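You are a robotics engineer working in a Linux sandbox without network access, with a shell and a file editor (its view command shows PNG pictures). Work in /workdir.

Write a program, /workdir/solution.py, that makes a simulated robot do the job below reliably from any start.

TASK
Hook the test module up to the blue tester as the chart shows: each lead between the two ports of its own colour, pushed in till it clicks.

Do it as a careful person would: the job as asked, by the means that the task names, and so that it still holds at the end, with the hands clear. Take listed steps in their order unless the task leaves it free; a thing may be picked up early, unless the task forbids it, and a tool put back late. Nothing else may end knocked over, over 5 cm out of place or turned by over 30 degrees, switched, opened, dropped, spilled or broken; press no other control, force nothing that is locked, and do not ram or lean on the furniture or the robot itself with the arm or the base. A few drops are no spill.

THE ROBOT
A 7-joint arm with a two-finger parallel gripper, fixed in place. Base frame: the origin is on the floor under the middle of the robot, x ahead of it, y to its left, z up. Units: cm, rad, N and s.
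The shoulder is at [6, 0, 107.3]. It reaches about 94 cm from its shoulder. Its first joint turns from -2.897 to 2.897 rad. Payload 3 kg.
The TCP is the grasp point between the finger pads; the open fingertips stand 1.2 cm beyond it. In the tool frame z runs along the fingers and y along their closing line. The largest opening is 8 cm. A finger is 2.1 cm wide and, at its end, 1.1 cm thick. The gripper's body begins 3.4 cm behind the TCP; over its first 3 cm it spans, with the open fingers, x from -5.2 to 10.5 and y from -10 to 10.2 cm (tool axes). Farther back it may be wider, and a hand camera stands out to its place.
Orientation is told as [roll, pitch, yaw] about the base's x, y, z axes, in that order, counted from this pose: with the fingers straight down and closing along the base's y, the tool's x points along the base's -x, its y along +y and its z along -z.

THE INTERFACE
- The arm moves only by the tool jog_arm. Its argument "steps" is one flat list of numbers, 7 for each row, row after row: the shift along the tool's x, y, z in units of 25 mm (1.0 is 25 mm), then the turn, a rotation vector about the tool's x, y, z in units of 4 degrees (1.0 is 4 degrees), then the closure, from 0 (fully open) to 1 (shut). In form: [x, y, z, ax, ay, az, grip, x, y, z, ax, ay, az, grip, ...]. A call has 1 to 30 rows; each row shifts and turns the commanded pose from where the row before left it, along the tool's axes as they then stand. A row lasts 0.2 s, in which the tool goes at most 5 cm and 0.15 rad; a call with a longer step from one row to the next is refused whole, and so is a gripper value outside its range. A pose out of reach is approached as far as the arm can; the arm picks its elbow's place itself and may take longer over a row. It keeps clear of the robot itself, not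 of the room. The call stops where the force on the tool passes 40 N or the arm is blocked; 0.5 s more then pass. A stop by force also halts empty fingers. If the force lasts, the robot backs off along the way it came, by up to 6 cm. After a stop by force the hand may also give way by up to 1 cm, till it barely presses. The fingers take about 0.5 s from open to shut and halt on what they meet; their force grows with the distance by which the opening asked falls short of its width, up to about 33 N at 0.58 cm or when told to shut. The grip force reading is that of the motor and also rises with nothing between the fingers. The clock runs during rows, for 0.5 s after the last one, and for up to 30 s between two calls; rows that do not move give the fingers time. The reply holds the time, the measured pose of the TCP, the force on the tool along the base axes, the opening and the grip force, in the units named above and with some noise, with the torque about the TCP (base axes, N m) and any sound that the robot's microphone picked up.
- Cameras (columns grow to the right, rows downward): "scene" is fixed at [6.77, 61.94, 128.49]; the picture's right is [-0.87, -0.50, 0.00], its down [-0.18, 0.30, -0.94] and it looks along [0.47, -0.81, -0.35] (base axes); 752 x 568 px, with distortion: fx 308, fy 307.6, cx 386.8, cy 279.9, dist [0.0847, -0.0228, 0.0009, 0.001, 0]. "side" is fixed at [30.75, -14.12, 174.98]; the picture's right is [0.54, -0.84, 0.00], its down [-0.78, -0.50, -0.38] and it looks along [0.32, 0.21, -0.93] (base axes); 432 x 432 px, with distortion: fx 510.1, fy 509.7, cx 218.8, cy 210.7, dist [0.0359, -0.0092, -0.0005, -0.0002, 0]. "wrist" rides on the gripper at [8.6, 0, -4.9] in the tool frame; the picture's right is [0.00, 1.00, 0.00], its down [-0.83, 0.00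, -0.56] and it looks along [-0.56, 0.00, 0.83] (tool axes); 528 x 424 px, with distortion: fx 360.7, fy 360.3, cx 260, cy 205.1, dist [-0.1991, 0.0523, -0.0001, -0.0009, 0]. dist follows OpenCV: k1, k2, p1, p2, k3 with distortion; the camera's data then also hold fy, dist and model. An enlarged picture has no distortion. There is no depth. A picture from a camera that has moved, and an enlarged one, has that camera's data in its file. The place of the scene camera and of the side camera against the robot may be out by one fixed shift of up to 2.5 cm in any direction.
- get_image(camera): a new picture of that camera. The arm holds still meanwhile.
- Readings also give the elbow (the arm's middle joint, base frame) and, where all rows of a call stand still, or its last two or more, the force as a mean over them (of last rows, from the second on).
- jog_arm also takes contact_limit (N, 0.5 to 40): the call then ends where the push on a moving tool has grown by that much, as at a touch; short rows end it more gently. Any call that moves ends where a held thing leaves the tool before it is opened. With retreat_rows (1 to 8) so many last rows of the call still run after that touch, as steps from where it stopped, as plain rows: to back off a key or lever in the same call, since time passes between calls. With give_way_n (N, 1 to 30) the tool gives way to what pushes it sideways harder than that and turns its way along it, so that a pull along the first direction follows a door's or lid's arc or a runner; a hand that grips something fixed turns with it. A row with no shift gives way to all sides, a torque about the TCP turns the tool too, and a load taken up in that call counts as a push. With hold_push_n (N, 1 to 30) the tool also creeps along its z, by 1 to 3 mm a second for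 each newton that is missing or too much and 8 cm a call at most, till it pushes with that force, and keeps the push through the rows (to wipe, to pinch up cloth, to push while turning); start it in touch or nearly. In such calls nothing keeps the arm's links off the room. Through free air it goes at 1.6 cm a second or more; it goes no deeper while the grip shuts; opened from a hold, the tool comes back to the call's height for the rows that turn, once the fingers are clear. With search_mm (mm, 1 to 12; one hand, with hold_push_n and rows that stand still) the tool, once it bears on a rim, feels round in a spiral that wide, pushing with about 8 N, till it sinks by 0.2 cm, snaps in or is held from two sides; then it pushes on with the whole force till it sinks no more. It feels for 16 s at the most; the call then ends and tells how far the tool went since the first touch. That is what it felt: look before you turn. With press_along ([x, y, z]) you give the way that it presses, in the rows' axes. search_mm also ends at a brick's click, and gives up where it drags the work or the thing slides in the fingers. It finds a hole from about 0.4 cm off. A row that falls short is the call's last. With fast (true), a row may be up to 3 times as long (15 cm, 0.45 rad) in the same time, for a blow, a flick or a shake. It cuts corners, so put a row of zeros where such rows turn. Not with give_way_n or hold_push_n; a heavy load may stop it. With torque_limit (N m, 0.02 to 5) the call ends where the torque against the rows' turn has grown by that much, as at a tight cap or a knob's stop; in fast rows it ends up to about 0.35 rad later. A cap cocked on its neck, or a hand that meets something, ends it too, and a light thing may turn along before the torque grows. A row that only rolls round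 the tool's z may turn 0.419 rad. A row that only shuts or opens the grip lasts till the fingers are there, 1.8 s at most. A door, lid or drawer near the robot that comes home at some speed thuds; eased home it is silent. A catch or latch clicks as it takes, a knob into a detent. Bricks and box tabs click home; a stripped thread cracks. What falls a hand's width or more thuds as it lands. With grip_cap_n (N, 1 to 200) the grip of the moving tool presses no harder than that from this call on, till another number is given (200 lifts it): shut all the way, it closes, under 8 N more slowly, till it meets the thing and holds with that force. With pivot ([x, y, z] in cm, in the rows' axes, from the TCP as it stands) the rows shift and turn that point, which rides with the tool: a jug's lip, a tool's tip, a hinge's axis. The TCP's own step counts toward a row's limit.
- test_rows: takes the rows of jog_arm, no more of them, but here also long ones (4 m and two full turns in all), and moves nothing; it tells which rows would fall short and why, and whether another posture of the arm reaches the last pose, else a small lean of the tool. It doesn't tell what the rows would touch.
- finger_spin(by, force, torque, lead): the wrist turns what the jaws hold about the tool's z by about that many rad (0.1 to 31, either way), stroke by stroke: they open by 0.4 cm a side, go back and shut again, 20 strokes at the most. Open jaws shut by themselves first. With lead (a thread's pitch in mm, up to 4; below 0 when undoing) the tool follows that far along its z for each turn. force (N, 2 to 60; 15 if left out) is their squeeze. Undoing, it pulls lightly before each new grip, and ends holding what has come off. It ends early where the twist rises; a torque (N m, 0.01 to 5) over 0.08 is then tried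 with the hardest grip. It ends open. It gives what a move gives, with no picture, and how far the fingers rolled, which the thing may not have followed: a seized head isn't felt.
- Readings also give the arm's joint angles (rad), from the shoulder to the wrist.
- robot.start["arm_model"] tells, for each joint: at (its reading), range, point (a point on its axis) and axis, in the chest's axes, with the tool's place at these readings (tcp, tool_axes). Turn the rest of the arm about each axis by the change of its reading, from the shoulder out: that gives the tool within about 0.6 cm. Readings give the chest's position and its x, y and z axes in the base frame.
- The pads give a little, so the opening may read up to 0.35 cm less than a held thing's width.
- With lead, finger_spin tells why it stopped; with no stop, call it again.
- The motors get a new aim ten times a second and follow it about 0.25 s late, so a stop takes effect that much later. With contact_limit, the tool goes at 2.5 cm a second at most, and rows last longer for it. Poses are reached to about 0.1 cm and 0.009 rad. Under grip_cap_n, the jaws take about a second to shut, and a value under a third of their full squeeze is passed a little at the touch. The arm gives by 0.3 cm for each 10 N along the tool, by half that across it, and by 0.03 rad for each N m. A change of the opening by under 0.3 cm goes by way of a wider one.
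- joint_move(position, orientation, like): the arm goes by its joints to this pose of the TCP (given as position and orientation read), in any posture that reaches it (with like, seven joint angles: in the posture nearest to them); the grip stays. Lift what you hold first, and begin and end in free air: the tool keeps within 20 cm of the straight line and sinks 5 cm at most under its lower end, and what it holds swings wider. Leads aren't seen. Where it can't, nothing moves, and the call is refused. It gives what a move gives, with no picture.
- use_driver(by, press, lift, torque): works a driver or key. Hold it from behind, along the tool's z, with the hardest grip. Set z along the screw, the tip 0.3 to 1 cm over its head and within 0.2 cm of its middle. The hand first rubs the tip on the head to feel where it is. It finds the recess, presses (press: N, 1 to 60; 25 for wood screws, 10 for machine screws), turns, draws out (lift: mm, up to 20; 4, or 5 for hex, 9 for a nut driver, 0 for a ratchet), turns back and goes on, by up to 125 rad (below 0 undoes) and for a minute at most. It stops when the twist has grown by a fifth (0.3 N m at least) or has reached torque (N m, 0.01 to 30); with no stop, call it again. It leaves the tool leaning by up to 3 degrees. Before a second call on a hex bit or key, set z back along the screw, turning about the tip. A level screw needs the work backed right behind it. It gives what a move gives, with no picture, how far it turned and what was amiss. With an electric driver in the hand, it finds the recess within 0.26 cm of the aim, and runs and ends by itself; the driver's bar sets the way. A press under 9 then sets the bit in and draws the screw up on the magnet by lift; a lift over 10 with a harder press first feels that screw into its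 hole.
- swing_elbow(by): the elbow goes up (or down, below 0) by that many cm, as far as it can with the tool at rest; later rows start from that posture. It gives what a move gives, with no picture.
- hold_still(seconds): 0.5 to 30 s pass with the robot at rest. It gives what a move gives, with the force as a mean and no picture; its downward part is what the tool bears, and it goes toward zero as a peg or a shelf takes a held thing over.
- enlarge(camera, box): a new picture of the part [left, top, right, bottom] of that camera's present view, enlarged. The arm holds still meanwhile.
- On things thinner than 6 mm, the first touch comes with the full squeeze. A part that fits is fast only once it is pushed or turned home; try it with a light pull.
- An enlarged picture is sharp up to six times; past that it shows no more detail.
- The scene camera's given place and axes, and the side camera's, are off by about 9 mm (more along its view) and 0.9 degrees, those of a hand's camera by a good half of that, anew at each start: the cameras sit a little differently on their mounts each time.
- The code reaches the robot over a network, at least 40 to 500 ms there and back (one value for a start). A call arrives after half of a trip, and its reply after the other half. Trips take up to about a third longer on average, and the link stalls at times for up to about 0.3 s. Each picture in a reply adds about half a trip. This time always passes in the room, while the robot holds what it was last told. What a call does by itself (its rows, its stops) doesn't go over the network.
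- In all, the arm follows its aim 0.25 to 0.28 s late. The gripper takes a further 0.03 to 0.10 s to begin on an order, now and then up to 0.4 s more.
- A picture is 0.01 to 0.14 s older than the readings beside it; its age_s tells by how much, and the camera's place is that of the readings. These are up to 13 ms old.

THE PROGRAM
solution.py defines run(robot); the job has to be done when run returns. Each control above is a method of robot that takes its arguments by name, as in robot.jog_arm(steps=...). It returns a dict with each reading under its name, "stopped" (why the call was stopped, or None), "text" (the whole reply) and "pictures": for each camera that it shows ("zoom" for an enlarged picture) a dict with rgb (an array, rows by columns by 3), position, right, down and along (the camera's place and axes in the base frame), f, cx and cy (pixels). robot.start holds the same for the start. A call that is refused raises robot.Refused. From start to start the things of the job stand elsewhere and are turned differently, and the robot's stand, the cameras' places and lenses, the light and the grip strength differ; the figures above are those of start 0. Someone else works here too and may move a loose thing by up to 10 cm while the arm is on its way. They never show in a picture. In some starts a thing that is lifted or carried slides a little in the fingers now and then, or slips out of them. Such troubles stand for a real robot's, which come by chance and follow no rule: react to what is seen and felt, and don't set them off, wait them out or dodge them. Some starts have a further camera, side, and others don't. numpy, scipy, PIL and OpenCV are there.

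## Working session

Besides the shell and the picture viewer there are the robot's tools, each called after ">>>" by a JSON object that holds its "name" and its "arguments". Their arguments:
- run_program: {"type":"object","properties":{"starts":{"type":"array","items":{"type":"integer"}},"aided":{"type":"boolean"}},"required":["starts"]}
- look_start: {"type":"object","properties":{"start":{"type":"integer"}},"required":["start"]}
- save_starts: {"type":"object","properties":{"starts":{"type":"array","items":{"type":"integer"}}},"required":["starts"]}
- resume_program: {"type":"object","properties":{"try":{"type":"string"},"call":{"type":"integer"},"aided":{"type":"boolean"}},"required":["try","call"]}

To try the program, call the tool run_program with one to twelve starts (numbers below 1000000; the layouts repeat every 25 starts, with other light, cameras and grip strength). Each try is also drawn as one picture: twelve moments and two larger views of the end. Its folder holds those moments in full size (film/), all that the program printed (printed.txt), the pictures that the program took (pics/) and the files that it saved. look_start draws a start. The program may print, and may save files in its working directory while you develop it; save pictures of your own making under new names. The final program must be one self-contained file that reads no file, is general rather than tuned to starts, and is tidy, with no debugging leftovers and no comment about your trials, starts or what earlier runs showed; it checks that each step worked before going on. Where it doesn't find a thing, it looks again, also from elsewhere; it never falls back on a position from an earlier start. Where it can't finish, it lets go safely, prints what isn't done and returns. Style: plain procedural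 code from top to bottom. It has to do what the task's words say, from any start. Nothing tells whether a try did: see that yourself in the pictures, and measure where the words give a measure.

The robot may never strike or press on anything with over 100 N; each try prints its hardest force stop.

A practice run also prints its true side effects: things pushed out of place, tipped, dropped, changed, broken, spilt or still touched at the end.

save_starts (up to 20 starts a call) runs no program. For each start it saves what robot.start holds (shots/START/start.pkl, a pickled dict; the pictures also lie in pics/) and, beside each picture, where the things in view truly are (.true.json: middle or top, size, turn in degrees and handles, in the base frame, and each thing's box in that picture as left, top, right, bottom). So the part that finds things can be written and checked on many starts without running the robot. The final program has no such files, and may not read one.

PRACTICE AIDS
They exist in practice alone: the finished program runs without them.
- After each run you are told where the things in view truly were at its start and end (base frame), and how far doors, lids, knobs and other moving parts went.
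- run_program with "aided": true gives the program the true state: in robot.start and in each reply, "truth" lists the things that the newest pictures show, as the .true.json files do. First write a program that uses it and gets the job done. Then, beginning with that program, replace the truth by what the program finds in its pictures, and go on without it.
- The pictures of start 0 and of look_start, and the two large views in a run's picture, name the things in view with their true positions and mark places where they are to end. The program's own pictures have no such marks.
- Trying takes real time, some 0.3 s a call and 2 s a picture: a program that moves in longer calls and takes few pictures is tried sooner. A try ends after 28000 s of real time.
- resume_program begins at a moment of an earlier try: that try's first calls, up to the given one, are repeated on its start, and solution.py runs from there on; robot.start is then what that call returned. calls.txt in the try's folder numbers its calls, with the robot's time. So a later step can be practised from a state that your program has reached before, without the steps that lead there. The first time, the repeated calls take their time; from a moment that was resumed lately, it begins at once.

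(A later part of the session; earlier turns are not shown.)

View /tmp/m.png

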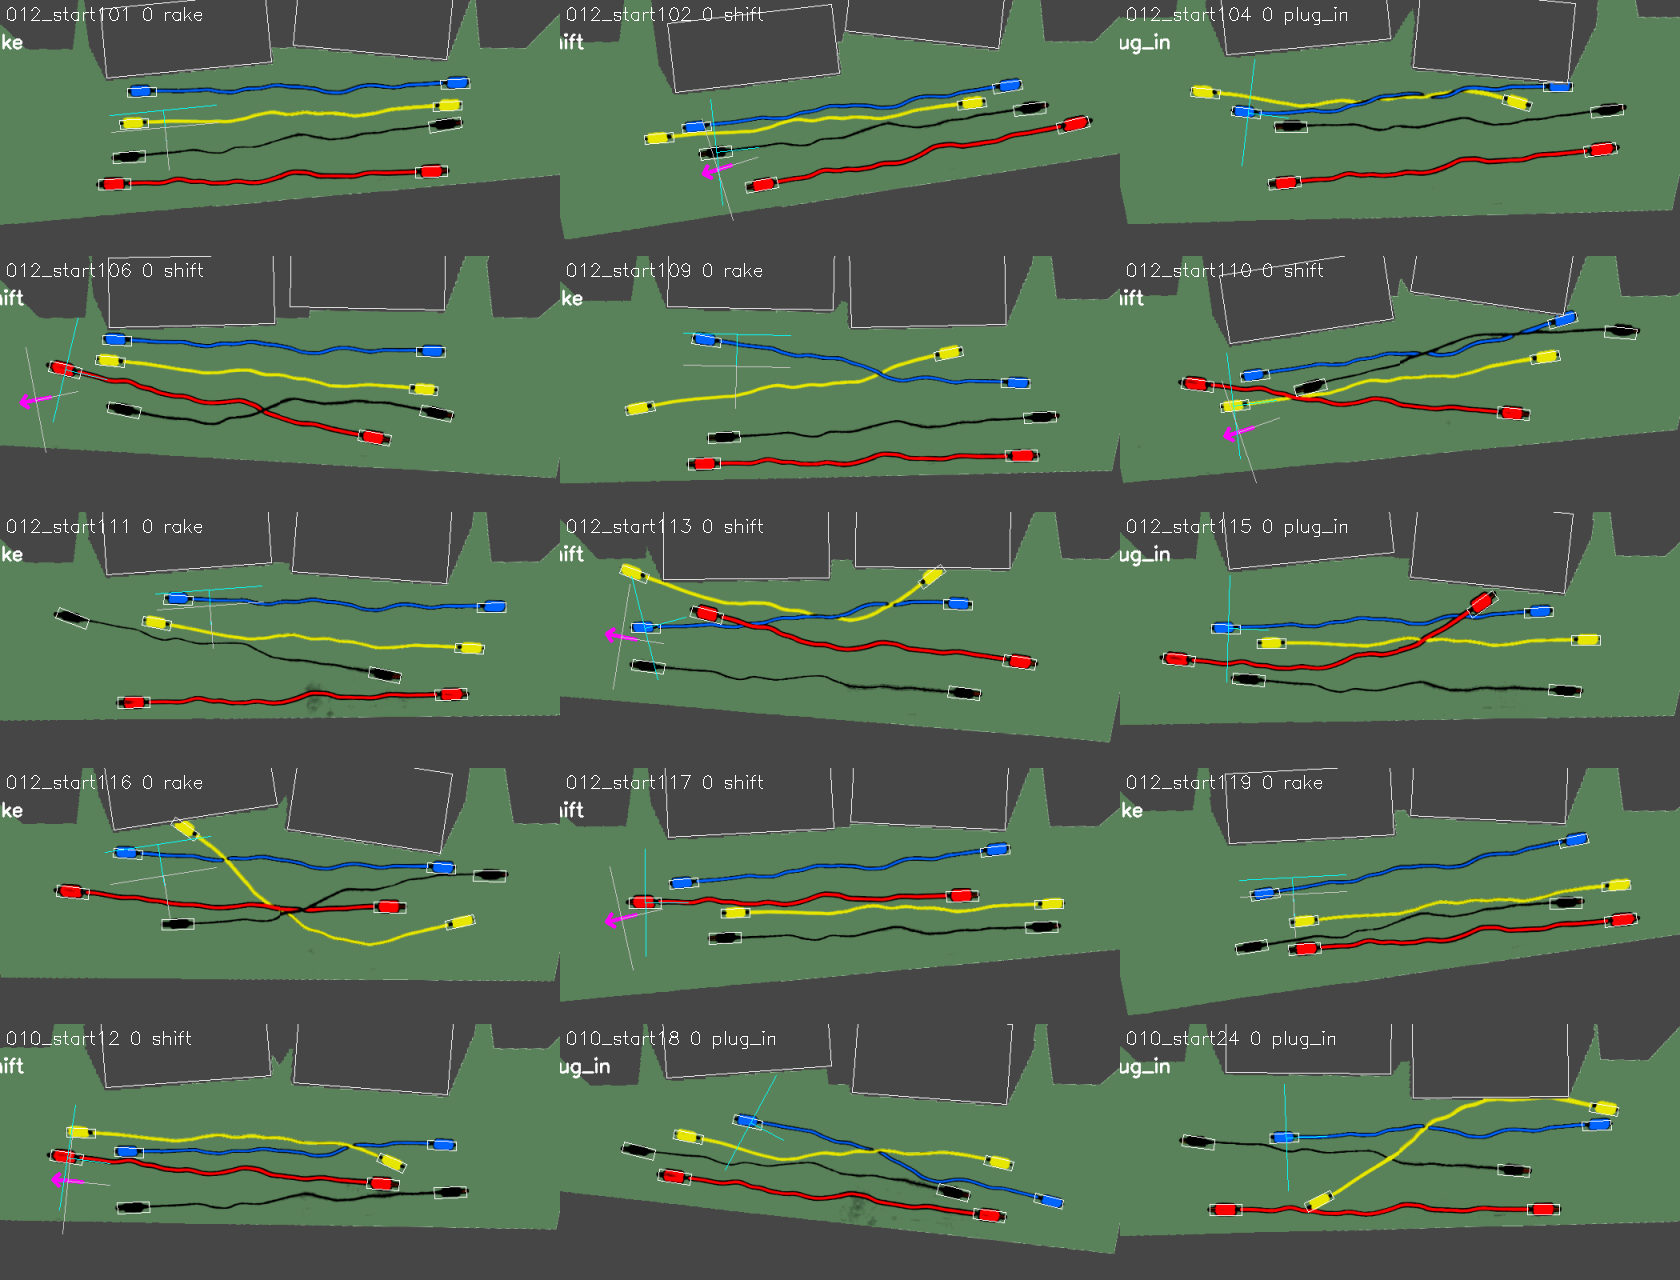

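```bash
cd /workdir; ls; ls dev; wc -l dev/*.py solution.py; cat dev/build.sh
```

```text
dev
pics
runs
shots
solution.py
start0
__pycache__
base.py
build.sh
dbg.py
maps.py
mont.py
p1.py
p1_run012.py
p2.py
p2_run012.py
p3.py
p3_old.py
p3_run012.py
p9.py
solution_run010.py
trace.py
util.py
    38 dev/base.py
    28 dev/dbg.py
    12 dev/maps.py
    11 dev/mont.py
   435 dev/p1.py
   424 dev/p1_run012.py
   323 dev/p2.py
   319 dev/p2_run012.py
   772 dev/p3.py
   549 dev/p3_old.py
   650 dev/p3_run012.py
    58 dev/p9.py
  1321 dev/solution_run010.py
    19 dev/trace.py
    34 dev/util.py
  1616 solution.py
  6609 total
#!/bin/bash
cd /workdir
if [ "$1" = final ]; then cat dev/p1.py dev/p2.py dev/p3.py dev/p9.py | grep -v '# DBG$' > solution.py
else cat dev/p1.py dev/p2.py dev/p3.py dev/p9.py dev/dbg.py > solution.py; fi
cp solution.py /tmp/sol.py; python -m py_compile solution.py && python -m pyflakes solution.py 2>/dev/null; rm -rf __pycache__
```

```bash
cd /workdir; cat dev/p1.py dev/p2.py
```

```text
"""Hook the test module up to the tester: each lead between the two ports of its own colour.

Lengths are in cm, forces in N. A heading is an angle about the vertical in degrees; a tilt is
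how far the fingers point ahead of straight down, away from the wrist camera.
"""
import collections
import functools
import itertools
from types import SimpleNamespace

import cv2
import numpy as np
from scipy import ndimage
from scipy.optimize import least_squares
from scipy.spatial.transform import Rotation

UP = np.array([0.0, 0.0, 1.0])
FINGERS_DOWN = np.diag([-1.0, 1.0, -1.0])
COLOURS = ("red", "black", "yellow", "blue")
BENCH_GREEN = np.array([112.0, 138.0, 114.0])

# The two boxes, measured from the middle of their row of ports; ports by their offset to the left.
BOX_KINDS = {
    "module": dict(width=31.0, depth=13.0, height=8.8,
                   ports=dict(red=10.5, black=3.5, yellow=-3.5, blue=-10.5)),
    "tester": dict(width=29.0, depth=15.0, height=13.0,
                   ports=dict(red=11.2, black=5.6, blue=0.0, yellow=-11.2)),
}
PORT_HEIGHT = 4.8
DISC_RADIUS = 1.5

# A plug is an eight-sided body with a pin in front and a black boot behind.
BODY_LENGTH = 3.4
BOOT_LENGTH = 1.1
BODY_RADIUS = dict(red=1.0, black=1.0, yellow=0.85, blue=0.85)
PIN_LENGTH = dict(red=1.5, black=1.5, yellow=0.9, blue=0.9)
LEAD_RADIUS = dict(red=0.28, black=0.28, yellow=0.19, blue=0.19)
LEAD_LENGTH = 54.0

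# The gripper's body and camera, outlined by edges along the tool's y: (x, z, half length).
HAND_EDGES = ((-3.1, -3.4, 10.1), (0.0, -3.4, 10.1), (3.1, -3.4, 10.1), (0.0, -6.2, 11.0), (0.0, -9.0, 11.0),
              (-3.7, -3.7, 6.5), (-3.7, -5.3, 9.7), (-4.7, -5.0, 6.5), (-5.2, -5.0, 2.0), (-5.5, -6.4, 6.5),
              (-5.6, -9.0, 7.0), (-3.3, -9.0, 10.1), (3.7, -4.5, 5.0), (3.6, -5.9, 9.5), (3.8, -9.0, 9.5),
              (7.8, -4.0, 1.5), (9.6, -5.0, 1.5), (10.6, -6.4, 1.5), (10.9, -9.0, 1.5))

# Inner ports come first, so that no plug has to be carried round a lead that already hangs from a port.
PORT_ORDER = (("module", "blue"), ("module", "yellow"), ("module", "black"), ("module", "red"),
              ("tester", "red"), ("tester", "black"), ("tester", "blue"), ("tester", "yellow"))

# The fingertips stay this far above the bench, so that a lead beside a plug is not pinched with it.
TIP_GAP = 0.45
# A lead that runs along a box can be gripped once it lies this far from it.
GRIP_GAP = 7.8
MAP_CELL = 0.15
MOST_MOVES = 26


class GiveUp(Exception):
    """The job cannot be carried on."""


# ---------------------------------------------------------------- geometry

def ahead(heading):
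    return np.array([np.cos(np.radians(heading)), np.sin(np.radians(heading)), 0.0])


def leftward(heading):
    return ahead(heading + 90.0)


def heading_of(vector):
    return float(np.degrees(np.arctan2(vector[1], vector[0])))


def wrap(angle):
    return (angle + 180.0) % 360.0 - 180.0


def frame(heading, rise=0.0):
    """Axes (ahead, left, up) of something with this heading whose nose is raised by `rise`."""
    (cos, level), (sin, steep) = np.cos(np.radians([heading, rise])), np.sin(np.radians([heading, rise]))
    return np.array([[cos * level, -sin, -cos * steep], [sin * level, cos, -sin * steep], [steep, 0.0, level]])


def hand_axes(heading, tilt, lean=0.0):
    """Tool axes; `lean` raises the hand's left end."""
    cos, sin = np.cos(np.radians(lean)), np.sin(np.radians(lean))
    return frame(heading) @ np.array([[1, 0, 0], [0, cos, -sin], [0, sin, cos]]) @ frame(0.0, tilt) @ FINGERS_DOWN


# ---------------------------------------------------------------- the arm

def take_reading(job, reply):
    job.reply = reply
    job.tcp = np.array(reply["position"], float)
    job.axes = Rotation.from_euler("xyz", reply["orientation"]).as_matrix() @ FINGERS_DOWN
    job.joints = np.array(reply["joint angles"], float)
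    job.snaps += sum(line.count("snap") + line.count("click")
                     for line in reply["text"].splitlines() if line.startswith("heard"))


def send_rows(job, rows, **options):
    """Run rows of jog_arm; returns False if they were stopped."""
    for first in range(0, len(rows), 30):
        steps = [float(value) for row in rows[first:first + 30] for value in row]
        take_reading(job, job.robot.jog_arm(steps=steps, **options))
        if job.reply["stopped"]:
            if 'contact_limit' not in options: print('  STOP', job.reply['stopped'][:150], job.tcp, job.joints)  # DBG
            job.aim = (job.tcp, job.axes)
            return False
    return True


def follow(job, poses, step=4.0, **options):
    """Move in straight lines through (position, axes) poses; returns whether the last was reached."""
    rows = []
    for position, axes in poses:
        shift = position - job.aim[0]
        turn = Rotation.from_matrix(job.aim[1].T @ axes).as_rotvec()
        count = int(max(np.linalg.norm(shift) / step, np.linalg.norm(turn) / 0.12)) + 1
        for row in range(count):
            now = job.aim[1] @ Rotation.from_rotvec(turn * row / count).as_matrix()
            rows.append([*(now.T @ shift / count / 2.5), *(np.degrees(turn) / count / 4.0), job.grip])
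        job.aim = (np.array(position, float), axes)
    if not send_rows(job, rows, **options):
        return False
    turn_left = Rotation.from_matrix(job.axes.T @ job.aim[1]).magnitude()
    if np.linalg.norm(job.aim[0] - job.tcp) > 1.2 or turn_left > 0.06:
        print('  SHORT', (job.aim[0]-job.tcp).round(1), round(turn_left,2), job.joints)  # DBG
        job.aim = (job.tcp, job.axes)
        return False
    return True


def go(job, position, axes, step=4.0, **options):
    return follow(job, [(position, axes)], step, **options)


def trim(job, position, axes, tolerance=0.06):
    """Take out the small error that is left between the measured pose and the wanted one."""
    for _ in range(3):
        turn_left = Rotation.from_matrix(job.axes.T @ axes).magnitude()
        if np.linalg.norm(position - job.tcp) < tolerance and turn_left < 0.012:
            return
        share = 0.75
        turn = Rotation.from_matrix(job.axes.T @ axes).as_rotvec()
        job.aim = (position - share * (position - job.tcp),
                   axes @ Rotation.from_rotvec(-share * turn).as_matrix())
        go(job, position, axes)


def set_opening(job, width):
    job.grip = float(np.clip(1.0 - width / 8.0, 0.0, 1.0))
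    send_rows(job, [[0, 0, 0, 0, 0, 0, job.grip]])


def arm_pose(job, joints):
    """TCP, tool axes and Jacobian that the arm's model gives for these joint angles."""
    model = job.robot.start["arm_model"]
    turn, shift, axes, points = np.eye(3), np.zeros(3), [], []
    for angle, rest, point, axis in zip(joints, model["at"], model["point"], model["axis"]):
        axes.append(turn @ axis)
        points.append(turn @ point + shift)
        joint = cv2.Rodrigues(np.array(axis) * (angle - rest))[0]
        shift = shift + turn @ (point - joint @ point)
        turn = turn @ joint
    tcp = turn @ model["tcp"] + shift
    jacobian = np.vstack([np.cross(axes, tcp - np.array(points)).T, 30.0 * np.array(axes).T])
    return tcp + job.robot.start["chest position"], turn @ np.array(model["tool_axes"]).T, jacobian


def bearing_of(position):
    """The heading of a place as seen from the shoulder."""
    return heading_of(position - [6.0, 0.0, 0.0])


def wrist_angle(position, axes):
    """Roughly where the last joint stands in this pose, in degrees."""
    return wrap(bearing_of(position) - heading_of(axes[:, 1]) + 135.0) - 45.0


def posture_for(job, position, axes):
    """Joint angles with the elbow up that reach the pose with some room to spare, or None."""
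    low, high = (np.array(job.robot.start["arm_model"]["range"]) + [0.1, -0.1]).T
    high[1], low[2], high[2], low[3] = 1.35, -1.3, 1.3, 0.62
    joints = np.array([np.radians(bearing_of(position)), 0.6, 0.0, 1.9, 0.0, 0.6, np.radians(wrist_angle(position, axes))])
    for _ in range(25):
        joints = np.clip(joints, low, high)
        tcp, tool, jacobian = arm_pose(job, joints)
        error = np.r_[position - tcp, 30.0 * cv2.Rodrigues(axes @ tool.T)[0].ravel()]
        if np.linalg.norm(error) < 0.1:
            return joints
        freedom = np.array([1.0, 1.0, 0.3, 1.0, 1.0, 1.0, 1.0])
        for _ in range(2):
            free = jacobian * freedom
            change = freedom * (free.T @ np.linalg.solve(free @ free.T + 0.5 * np.eye(6), error))
            freedom[((joints <= low) & (change < 0)) | ((joints >= high) & (change > 0))] = 0.0
        joints = joints + change * min(1.0, 0.4 / (np.abs(change).max() + 1e-9))
    return None


def travel(job, position, axes):
    """Go to a pose high over the bench and leave the arm in its plain elbow-up posture."""
    joints = posture_for(job, position, axes)
    if joints is None:
        return False
    orientation = Rotation.from_matrix(axes @ FINGERS_DOWN).as_euler("xyz")
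    try:
        take_reading(job, job.robot.joint_move(position=position.tolist(), orientation=orientation.tolist(),
                                               like=joints.tolist()))
    except job.robot.Refused:
        return go(job, position, axes)
    job.aim = (job.tcp, job.axes)
    if job.reply['stopped']: print('  TRAVEL STOP', job.reply['stopped'][:150], job.tcp, position.round(1))  # DBG
    return not job.reply["stopped"]


# ---------------------------------------------------------------- the wrist camera

def photograph(job):
    """A wrist picture, white-balanced on the green bench, with a map for each lead colour."""
    take_reading(job, job.robot.hold_still(seconds=0.6))
    view = develop(job.robot.get_image(camera="wrist")["pictures"]["wrist"])
    view.tcp, view.tool, view.opening = job.tcp, job.axes, job.reply["opening"]
    return view


def develop(picture):
    rgb = cv2.GaussianBlur(picture["rgb"].astype(np.float32), (0, 0), 0.6)
    r, g, b = rgb.transpose(2, 0, 1)
    green = (g > 1.07 * r) & (g > 1.05 * b) & (b > 0.55 * g) & (r > 0.55 * g) & (g > 40)
    if green.mean() > 0.08:
        rgb = rgb * (BENCH_GREEN / np.median(rgb[green], axis=0)).astype(np.float32)
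    r, g, b = rgb.transpose(2, 0, 1)
    total = r + g + b + 6.0
    greenness = (g - (r + b) / 2) / total
    chroma = (rgb.max(2) - rgb.min(2)) / total
    maps = dict(red=ramp((r - g) / total, 0.12, 0.32),
                yellow=ramp((np.minimum(r, g) - b) / total, 0.10, 0.22) * ramp((r - g) / total, 0.24, 0.16),
                blue=ramp((b - np.maximum(r, g)) / total, 0.03, 0.15),
                black=(ramp(greenness * total, 14, 7) * ramp(greenness, 0.068, 0.05)
                       * ramp(total, 470, 400) * ramp(chroma, 0.19, 0.13)))
    bench = ramp(greenness, 0.025, 0.05) * ramp(chroma, 0.2, 0.15) * (g > r) * (g > b)
    lens = np.array([[picture["f"], 0, picture["cx"]], [0, picture["fy"], picture["cy"]], [0, 0, 1.0]])
    return SimpleNamespace(rgb=rgb, maps=maps, bench=bench, lens=lens, dist=np.array(picture["dist"], float),
                           place=np.array(picture["position"], float),
                           axes=np.stack([picture["right"], picture["down"], picture["along"]], axis=1))


def ramp(values, zero_at, one_at):
    return np.clip((values - zero_at) / (one_at - zero_at), 0.0, 1.0)


def camera_pose(view, mount):
    """Place and axes of the camera, corrected by how it really sits on its mount."""
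    return view.place + view.axes @ mount[:3], view.axes @ cv2.Rodrigues(mount[3:6])[0]


def project(view, mount, points):
    place, axes = camera_pose(view, mount)
    local = (points - place) @ axes
    flat = local[..., :2] / np.maximum(local[..., 2:], 0.5)
    x, y = flat[..., 0], flat[..., 1]
    k1, k2, p1, p2, k3 = view.dist
    r2 = np.minimum(x * x + y * y, 2.0)
    radial = 1 + r2 * (k1 + r2 * (k2 + r2 * k3))
    column = x * radial + 2 * p1 * x * y + p2 * (r2 + 2 * x * x)
    row = y * radial + 2 * p2 * x * y + p1 * (r2 + 2 * y * y)
    return np.stack([column, row], axis=-1) * np.diag(view.lens)[:2] + view.lens[:2, 2]


def sight_lines(view, mount, pixels):
    place, axes = camera_pose(view, mount)
    flat = cv2.undistortPoints(np.array(pixels, float).reshape(-1, 1, 2), view.lens, view.dist)[:, 0]
    return place, np.c_[flat, np.ones(len(flat))] @ axes.T


def look_at(job, target, heading, tilt, distance, mover=go):
    """Put the target in the middle of the picture from this distance and photograph it."""
    axes = hand_axes(heading, tilt)
    position = target - axes @ (job.camera_place + distance * job.camera_along)
    if posture_for(job, position, axes) is None or not mover(job, position, axes):
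        return None
    return photograph(job)


# ---------------------------------------------------------------- finding the boxes

def find_discs(view):
    """The coloured rings round the ports, as (colour, middle pixel, long axis in pixels)."""
    discs = []
    rows, columns = view.bench.shape
    for colour in ("red", "yellow", "blue"):
        mask = view.maps[colour] > 0.5
        for outline in cv2.findContours(mask.astype(np.uint8), cv2.RETR_LIST, cv2.CHAIN_APPROX_NONE)[0]:
            moments = cv2.moments(outline)
            left, top, width, height = cv2.boundingRect(outline)
            is_hole = cv2.contourArea(outline, oriented=True) > 0
            if is_hole or moments["m00"] < 45 or min(left, top, columns - left - width, rows - top - height) < 2:
                continue
            short, long = sorted(cv2.fitEllipse(outline)[1])
            misfit = abs(moments["m00"] / (np.pi / 4 * short * long) - 1)
            solidity = moments["m00"] / cv2.contourArea(cv2.convexHull(outline))
            if short < 0.35 * long or misfit > 0.04 or solidity < 1 - 1.1 / np.sqrt(moments["m00"]):
                continue
            middle = np.array([moments["m10"], moments["m01"]]) / moments["m00"]
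            brightness = view.rgb[top:top + height, left:left + width].max(2)
            inner = view.rgb[round(middle[1]), round(middle[0])].max()
            if inner < 0.85 * np.median(brightness[mask[top:top + height, left:left + width]]):
                discs.append((colour, middle, long + 1.0))
    return discs


def port_place(box, colour):
    return box.middle + BOX_KINDS[box.kind]["ports"][colour] * leftward(box.heading)


def find_box(view, mount, kind):
    """A box from one picture: three rings on a level line with the spacing of its ports."""
    discs = find_discs(view)
    colours = ("red", "yellow", "blue")
    offsets = np.array([BOX_KINDS[kind]["ports"][colour] for colour in colours])
    best, best_misfit = None, 0.45
    for trio in itertools.product(*[[disc for disc in discs if disc[0] == colour] for colour in colours]):
        place, lines = sight_lines(view, mount, [disc[1] for disc in trio])
        if lines[:, 2].max() > -0.1:
            continue
        unit_drop = lines / -lines[:, 2:]
        slope, middle = np.polyfit(offsets, unit_drop, 1)
        drop = 1 / np.linalg.norm(slope)
        misfit = drop * np.abs(unit_drop - middle - np.outer(offsets, slope)).max()
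< truncated lines 333-484 >
...r port in job.seated]


def body_corners(colour):
    turn = np.radians(np.arange(22.5, 360, 45))
    radius = BODY_RADIUS[colour] / np.cos(np.radians(22.5))
    half = BODY_LENGTH / 2
    rings = ((-half, 0.76), (-half + 0.3, 1.0), (half - 0.1, 1.0), (half, 0.92))
    return np.array([[x, radius * scale * np.cos(a), radius * scale * np.sin(a)] for x, scale in rings for a in turn])


def outline_edges(job, view, plug, reach):
    """Points on the outline of a plug's body, each with its outward normal in the picture and
    the pixel within `reach` where its colour ends; also the share of points that found one."""
    corners = body_corners(plug.colour)
    pixels = project(view, job.mount, plug_points(plug, corners))
    hull = cv2.convexHull(pixels.astype(np.float32), returnPoints=False)[:, 0]
    scale = view.lens[0, 0] / np.linalg.norm(plug.middle - view.place)
    points, normals = [], []
    for a, b in zip(hull, np.roll(hull, -1)):
        edge = pixels[b] - pixels[a]
        normal = np.array([edge[1], -edge[0]]) / (np.linalg.norm(edge) + 1e-9)
        normal *= np.sign(normal @ (pixels[a] - pixels.mean(0)))
        count = int(np.linalg.norm(edge) / scale / 0.2 + 0.5)
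        for share in (np.arange(count) + 0.5) / max(count, 1):
            points.append(corners[a] + share * (corners[b] - corners[a]))
            normals.append(normal)
    if not points:
        return np.zeros((0, 3)), np.zeros((0, 2)), np.zeros((0, 2)), 0.0
    points, normals = np.array(points), np.array(normals)
    spots = project(view, job.mount, plug_points(plug, points))
    tail = project(view, job.mount, plug_points(plug, [[-BODY_LENGTH / 2 - x, 0, 0] for x in (0.1, 0.5, 1.0, 1.6)]))
    open_side = np.linalg.norm(spots[:, None] - tail, axis=2).min(1) > 0.68 * scale
    if plug.in_port:
        open_side &= points[:, 0] < 0.7
    points, normals, spots = points[open_side], normals[open_side], spots[open_side]
    offsets = np.linspace(-1, 1, 25) * max(reach * scale, 2.0)
    profile = sample(view.maps[plug.colour], spots[:, None] + offsets[:, None] * normals[:, None]) - 0.5
    falls = (profile[:, :-1] > 0) & (profile[:, 1:] <= 0)
    nearest = np.where(falls, np.abs(offsets[:-1] + offsets[1:]), np.inf).argmin(1)
    each = np.arange(len(spots))
    inner, outer = profile[each, nearest], profile[each, nearest + 1]
    depth = offsets[nearest] + (offsets[1] - offsets[0]) * inner / np.maximum(inner - outer, 1e-6)
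    edges = spots + depth[:, None] * normals
    rows, columns = view.bench.shape
    found = falls.any(1) & (edges > 1.5).all(1) & (edges < [columns - 2.5, rows - 2.5]).all(1)
    share = np.sum(found & (np.abs(depth) < 0.1 * scale + 0.7)) / max(len(spots), 1)
    return points[found], normals[found], edges[found], share


def fit_plug(job, views, guess, slack=(5.0, 5.0, 0.02, 90.0, 0.3)):
    """Fit a plug's body to its outline in the pictures.

    `slack` says how far it may well be from the guess: ahead, left, up, in heading and in rise.
    The result's quality is the share of its outline that lies on an edge, in the worst picture.
    """
    axes = frame(guess.heading)

    def moved(values):
        return make_plug(guess.colour, guess.middle + axes @ values[:3], guess.heading + values[3],
                         guess.rise + values[4], guess.in_port)

    def errors(values):
        plug = moved(values)
        parts = [values / slack]
        for view, (points, normals, edges, _) in zip(views, found):
            gap = np.sum((project(view, job.mount, plug_points(plug, points)) - edges) * normals, axis=1)
            gap *= np.linalg.norm(guess.middle - view.place) / view.lens[0, 0] / 0.08
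            parts.append(0.5 * gap / (1 + gap * gap) ** 0.3)
        return np.concatenate(parts)

    values = np.zeros(5)
    for reach in (0.8, 0.6, 0.4, 0.25):
        found = [outline_edges(job, view, moved(values), reach) for view in views]
        values = least_squares(errors, values, x_scale=[0.1, 0.1, 0.1, 3, 3], max_nfev=6).x
    plug = moved(values)
    plug.quality = min(outline_edges(job, view, plug, 0.25)[3] for view in views)
    return plug


def port_is_empty(job, view, port):
    """Whether the picture shows the bench where the rear of a plug in this port would be."""
    body = [[x, y, 0.0] for x in (-1.4, -0.9, -0.4) for y in (-0.4, 0.0, 0.4)]
    return sample(view.bench, project(view, job.mount, plug_points(seated_plug(job, *port), body))).mean() > 0.5


def tail_evidence(job, view, plug):
    """How much the picture shows a boot and a lead behind this plug rather than in front of it."""
    evidence = 0.0
    for way in (-1, 1):
        def seen(image, distances, height):
            points = [[way * (BODY_LENGTH / 2 + x), y, height] for x in distances for y in (-0.2, 0.0, 0.2)]
            return sample(image, project(view, job.mount, plug_points(plug, points))).reshape(-1, 3)
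        evidence -= way * (seen(view.maps["black"], (0.5, 0.7, 0.9), 0.35).mean()
                           + seen(view.maps[plug.colour], (1.5, 1.9, 2.3), 0.0).max(1).mean())
    return evidence


def open_bench(job, view):
    """Mask of the pixels that show the bench top or something loose on it."""
    outlines = cv2.findContours(cv2.erode((view.bench > 0.5).astype(np.uint8), np.ones((5, 5), np.uint8)),
                                cv2.RETR_EXTERNAL, cv2.CHAIN_APPROX_SIMPLE)[0]
    outlines = [outline for outline in outlines if cv2.contourArea(outline) > 600]
    mask = np.zeros(view.bench.shape, np.uint8)
    if outlines:
        cv2.fillConvexPoly(mask, cv2.convexHull(np.vstack(outlines)), 1)
    rows, columns = np.mgrid[0:mask.shape[0]:2, 0:mask.shape[1]:2]
    place, lines = sight_lines(view, job.mount, np.c_[columns.ravel(), rows.ravel()])
    hidden = lines[:, 2] > -0.1
    for middle, axes, low, high in fixed_blocks(job):
        start, way = (place - middle) @ axes, lines @ axes + 1e-9
        first, second = (low - 0.2 - start) / way, (high + 0.2 - start) / way
        enter, leave = np.minimum(first, second).max(1), np.maximum(first, second).min(1)
        hidden |= (enter < leave) & (leave > 0)
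    hidden = cv2.resize(hidden.reshape(rows.shape).astype(np.uint8), mask.shape[::-1], interpolation=cv2.INTER_NEAREST)
    for side in (-1, 1):
        finger = [[x, side * (view.opening / 2 + y), z] for x in (-1.4, 1.4) for y, z in ((-0.3, 1.5), (1.5, 1.5), (-0.3, -3.4), (3.0, -3.4))]
        pixels = project(view, job.mount, view.tcp + np.array(finger) @ view.tool.T)
        cv2.fillConvexPoly(mask, cv2.convexHull(pixels.astype(np.int32)), 0)
    return mask * (1 - hidden)


def map_points(job, height):
    """The cells of the bench map, which lies in front of the boxes, as places in the room."""
    forward, left = np.meshgrid(np.arange(-48, 16, MAP_CELL), np.arange(-66, 66, MAP_CELL), indexing="ij")
    return job.centre + forward[..., None] * ahead(job.heading) + left[..., None] * leftward(job.heading) + height * UP


def map_cells(job, points):
    local = (np.array(points) - job.centre) @ frame(job.heading)
    return np.stack([local[..., 1] + 66, local[..., 0] + 48], axis=-1) / MAP_CELL


def on_map(job, image, points):
    return sample(image, map_cells(job, points))


def flatten(job, view, height):
    """The picture's colour maps, and how well each cell is seen, laid on a level plane."""
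    points = map_points(job, height)
    pixels = project(view, job.mount, points).astype(np.float32)
    layers = {name: cv2.remap(image.astype(np.float32) * view.usable, pixels, None, cv2.INTER_LINEAR)
              for name, image in {**view.leads, "bench": view.bench, "seen": view.usable}.items()}
    offset = points - view.place
    distance = np.linalg.norm(offset, axis=2)
    layers["seen"] = (layers["seen"] > 0.99) * (offset @ view.axes[:, 2] > 0.6 * distance) / distance
    return layers


def is_covered(job, view, plug):
    """Whether a lead of another colour lies across the plug's body or pin."""
    radius = BODY_RADIUS[plug.colour]
    top = [[x, y, radius] for x in np.arange(-1.3, 1.4, 0.2) for y in (-0.3, 0.0, 0.3)]
    pixels = project(view, job.mount, plug_points(plug, top))
    own = sample(view.maps[plug.colour], pixels)
    other = np.max([sample(view.maps[colour], pixels) for colour in COLOURS if colour != plug.colour], axis=0)
    return bool(np.sum((own < 0.4) & (other > 0.6)) >= 4)


def find_plugs(job, view, colours):
    """The loose plugs of these colours that one picture shows."""
    layers = flatten(job, view, 1.0)
    points = map_points(job, 1.0)
    plugs = []
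    for colour in colours:
        solid = ((layers[colour] > 0.5) & (layers["seen"] > 0)).astype(np.uint8)
        bridged = cv2.morphologyEx(solid, cv2.MORPH_CLOSE, cv2.getStructuringElement(cv2.MORPH_ELLIPSE, (9, 9)))
        solid |= bridged & (layers["bench"] < 0.5)
        thickness = cv2.distanceTransform(solid, cv2.DIST_L2, 5) * MAP_CELL
        cores, count = ndimage.label(thickness > 0.62 * BODY_RADIUS[colour] + 0.05)
        for core in range(1, count + 1):
            cells = points[cores == core]
            if not 12 <= len(cells) <= 600:
                continue
            middle = cells.mean(0)
            middle[2] = job.bench + BODY_RADIUS[colour]
            longest = heading_of(np.linalg.svd(cells - cells.mean(0), full_matrices=False)[2][0])
            fits = []
            for turns in ((0, 180), (45, 90, 135, 225, 270, 315)):
                if not any(fit.quality > 0.7 for fit in fits):
                    fits += [fit_plug(job, [view], make_plug(colour, middle, longest + turn)) for turn in turns]
            for fit in fits:
                fit.tail = tail_evidence(job, view, fit)
            plug = max(fits, key=lambda fit: fit.quality + 0.25 * fit.tail)
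            if plug.quality > 0.5 and plug.tail > 0:
                plug.score = plug.quality + 0.25 * plug.tail - 0.005 * np.linalg.norm(plug.middle - view.place)
                plug.covered = is_covered(job, view, plug)
                plugs.append(plug)
    return plugs


def map_hanging_leads(job, views, colour):
    """Map of where a lead may hang in the air on its way down from a port."""
    ground = map_points(job, 0.0)[::2, ::2]
    hanging = np.zeros(ground.shape[:2], np.float32)
    ports = ports_in_use(job, colour)
    if ports:
        distance = np.min([np.linalg.norm((ground - port)[..., :2], axis=2) for port in ports], axis=0)
        for height in np.arange(1.0, 5.3, 0.5):
            near = (distance < 27.0 - 3.2 * height) & (distance > 12.0 - 3.0 * height)
            shown, denied = 0.0, 0.0
            for view in views:
                pixels = project(view, job.mount, ground[near] + height * UP)
                usable = sample(view.usable, pixels)
                shown = np.maximum(shown, usable * sample(view.leads[colour], pixels))
                denied = np.maximum(denied, usable * sample(view.bare, pixels))
            hanging[near] = np.maximum(hanging[near], shown * (1 - denied))
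    hanging = cv2.morphologyEx(hanging, cv2.MORPH_CLOSE, np.ones((3, 3)))
    return cv2.resize(hanging, job.map["seen"].shape[::-1])


def read_bench(job, views):
    """Merge pictures into maps of the leads and a list of the loose plugs; returns whether all were found."""
    wanted = {colour: sum((kind, colour) not in job.seated for kind in BOX_KINDS) for colour in COLOURS}
    for view in views:
        if not hasattr(view, "plugs"):
            view.usable = open_bench(job, view).astype(np.float32)
            view.leads = {**view.maps, "black": cv2.morphologyEx(view.maps["black"], cv2.MORPH_OPEN, np.ones((3, 3)))}
            view.bare = cv2.erode(view.bench.astype(np.float32), np.ones((3, 3)))
            view.flat = flatten(job, view, 0.3)
            view.plugs = find_plugs(job, view, [colour for colour in COLOURS if wanted[colour]])
    nearest = np.argmax([view.flat["seen"] for view in views], axis=0)
    job.map = {name: np.choose(nearest, [view.flat[name] for view in views]) for name in views[0].flat}
    hanging = {colour: map_hanging_leads(job, views, colour) for colour in COLOURS}
    job.others_lying, job.others_hanging = ({colour: np.max([maps[other] for other in COLOURS if other != colour], axis=0)
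                                             for colour in COLOURS} for maps in (job.map, hanging))
    top = np.zeros(job.map["seen"].shape, np.uint8)
    cv2.fillConvexPoly(top, cv2.convexHull(cv2.findNonZero((job.map["seen"] > 0).astype(np.uint8))), 1)
    job.inland = cv2.distanceTransform(top, cv2.DIST_L2, 5) * MAP_CELL
    job.plugs = []
    for plug in sorted((plug for view in views for plug in view.plugs), key=lambda plug: -plug.score):
        same = [other for other in job.plugs if other.colour == plug.colour]
        if len(same) < wanted[plug.colour] and all(np.linalg.norm(other.middle - plug.middle) > 2.0 for other in same):
            job.plugs.append(plug)
    return len(job.plugs) == sum(wanted.values())


def trace_lead(job, plug):
    """Places one cm apart along the lead, from a plug's boot on, each with the lead's heading there."""
    place = plug.middle - (BODY_LENGTH / 2 + BOOT_LENGTH) * ahead(plug.heading)
    heading = plug.heading + 180.0
    image = cv2.GaussianBlur(job.map[plug.colour], (0, 0), 1.0)
    turns = np.arange(-36.0, 37.0, 3.0)
    path, lost = [(place, heading)], 0
    while len(path) < 45 and lost < 6:
        ways = np.array([ahead(heading + turn) for turn in turns])
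        along = on_map(job, image, place + ways[:, None] * np.array([0.7, 1.0, 1.4, 1.9, 2.5])[:, None])
        scores = along.mean(1) - 0.003 * np.abs(turns)
        best = scores.argmax()
        lost = lost + 1 if scores[best] < 0.25 else 0
        place, heading = place + ways[best], heading + turns[best]
        path.append((place, heading))
    return path[:len(path) - lost]


def guess_plug(job, colour):
    """A stand-in for a plug that is out of sight, put where its lead was seen last, or None."""
    lead = cv2.dilate(job.map[colour], np.ones((3, 3)))[::3, ::3] > 0.5
    pieces, count = ndimage.label(cv2.dilate(lead.astype(np.uint8), np.ones((7, 7))))
    if not count:
        return None
    near = pieces == np.bincount(pieces[lead]).argmax()
    lead &= near
    points = map_points(job, BODY_RADIUS[colour])[::3, ::3]
    other_ends = [plug.middle for plug in job.plugs if plug.colour == colour] + ports_in_use(job, colour)
    distance = np.where(lead, np.linalg.norm(points - (other_ends + [job.centre])[0], axis=2), np.inf)
    reached, steps = distance == distance.min(), np.zeros(lead.shape)
    for _ in range(300):
        steps += ~reached
        reached = ndimage.binary_dilation(reached, mask=near)
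    end, before = (points[lead & (steps >= steps[lead].max() - span)].mean(0) for span in (2, 14))
    heading = heading_of(end - before)
    plug = make_plug(colour, end - BODY_LENGTH / 2 * ahead(heading), heading)
    plug.seen = False
    return plug
```

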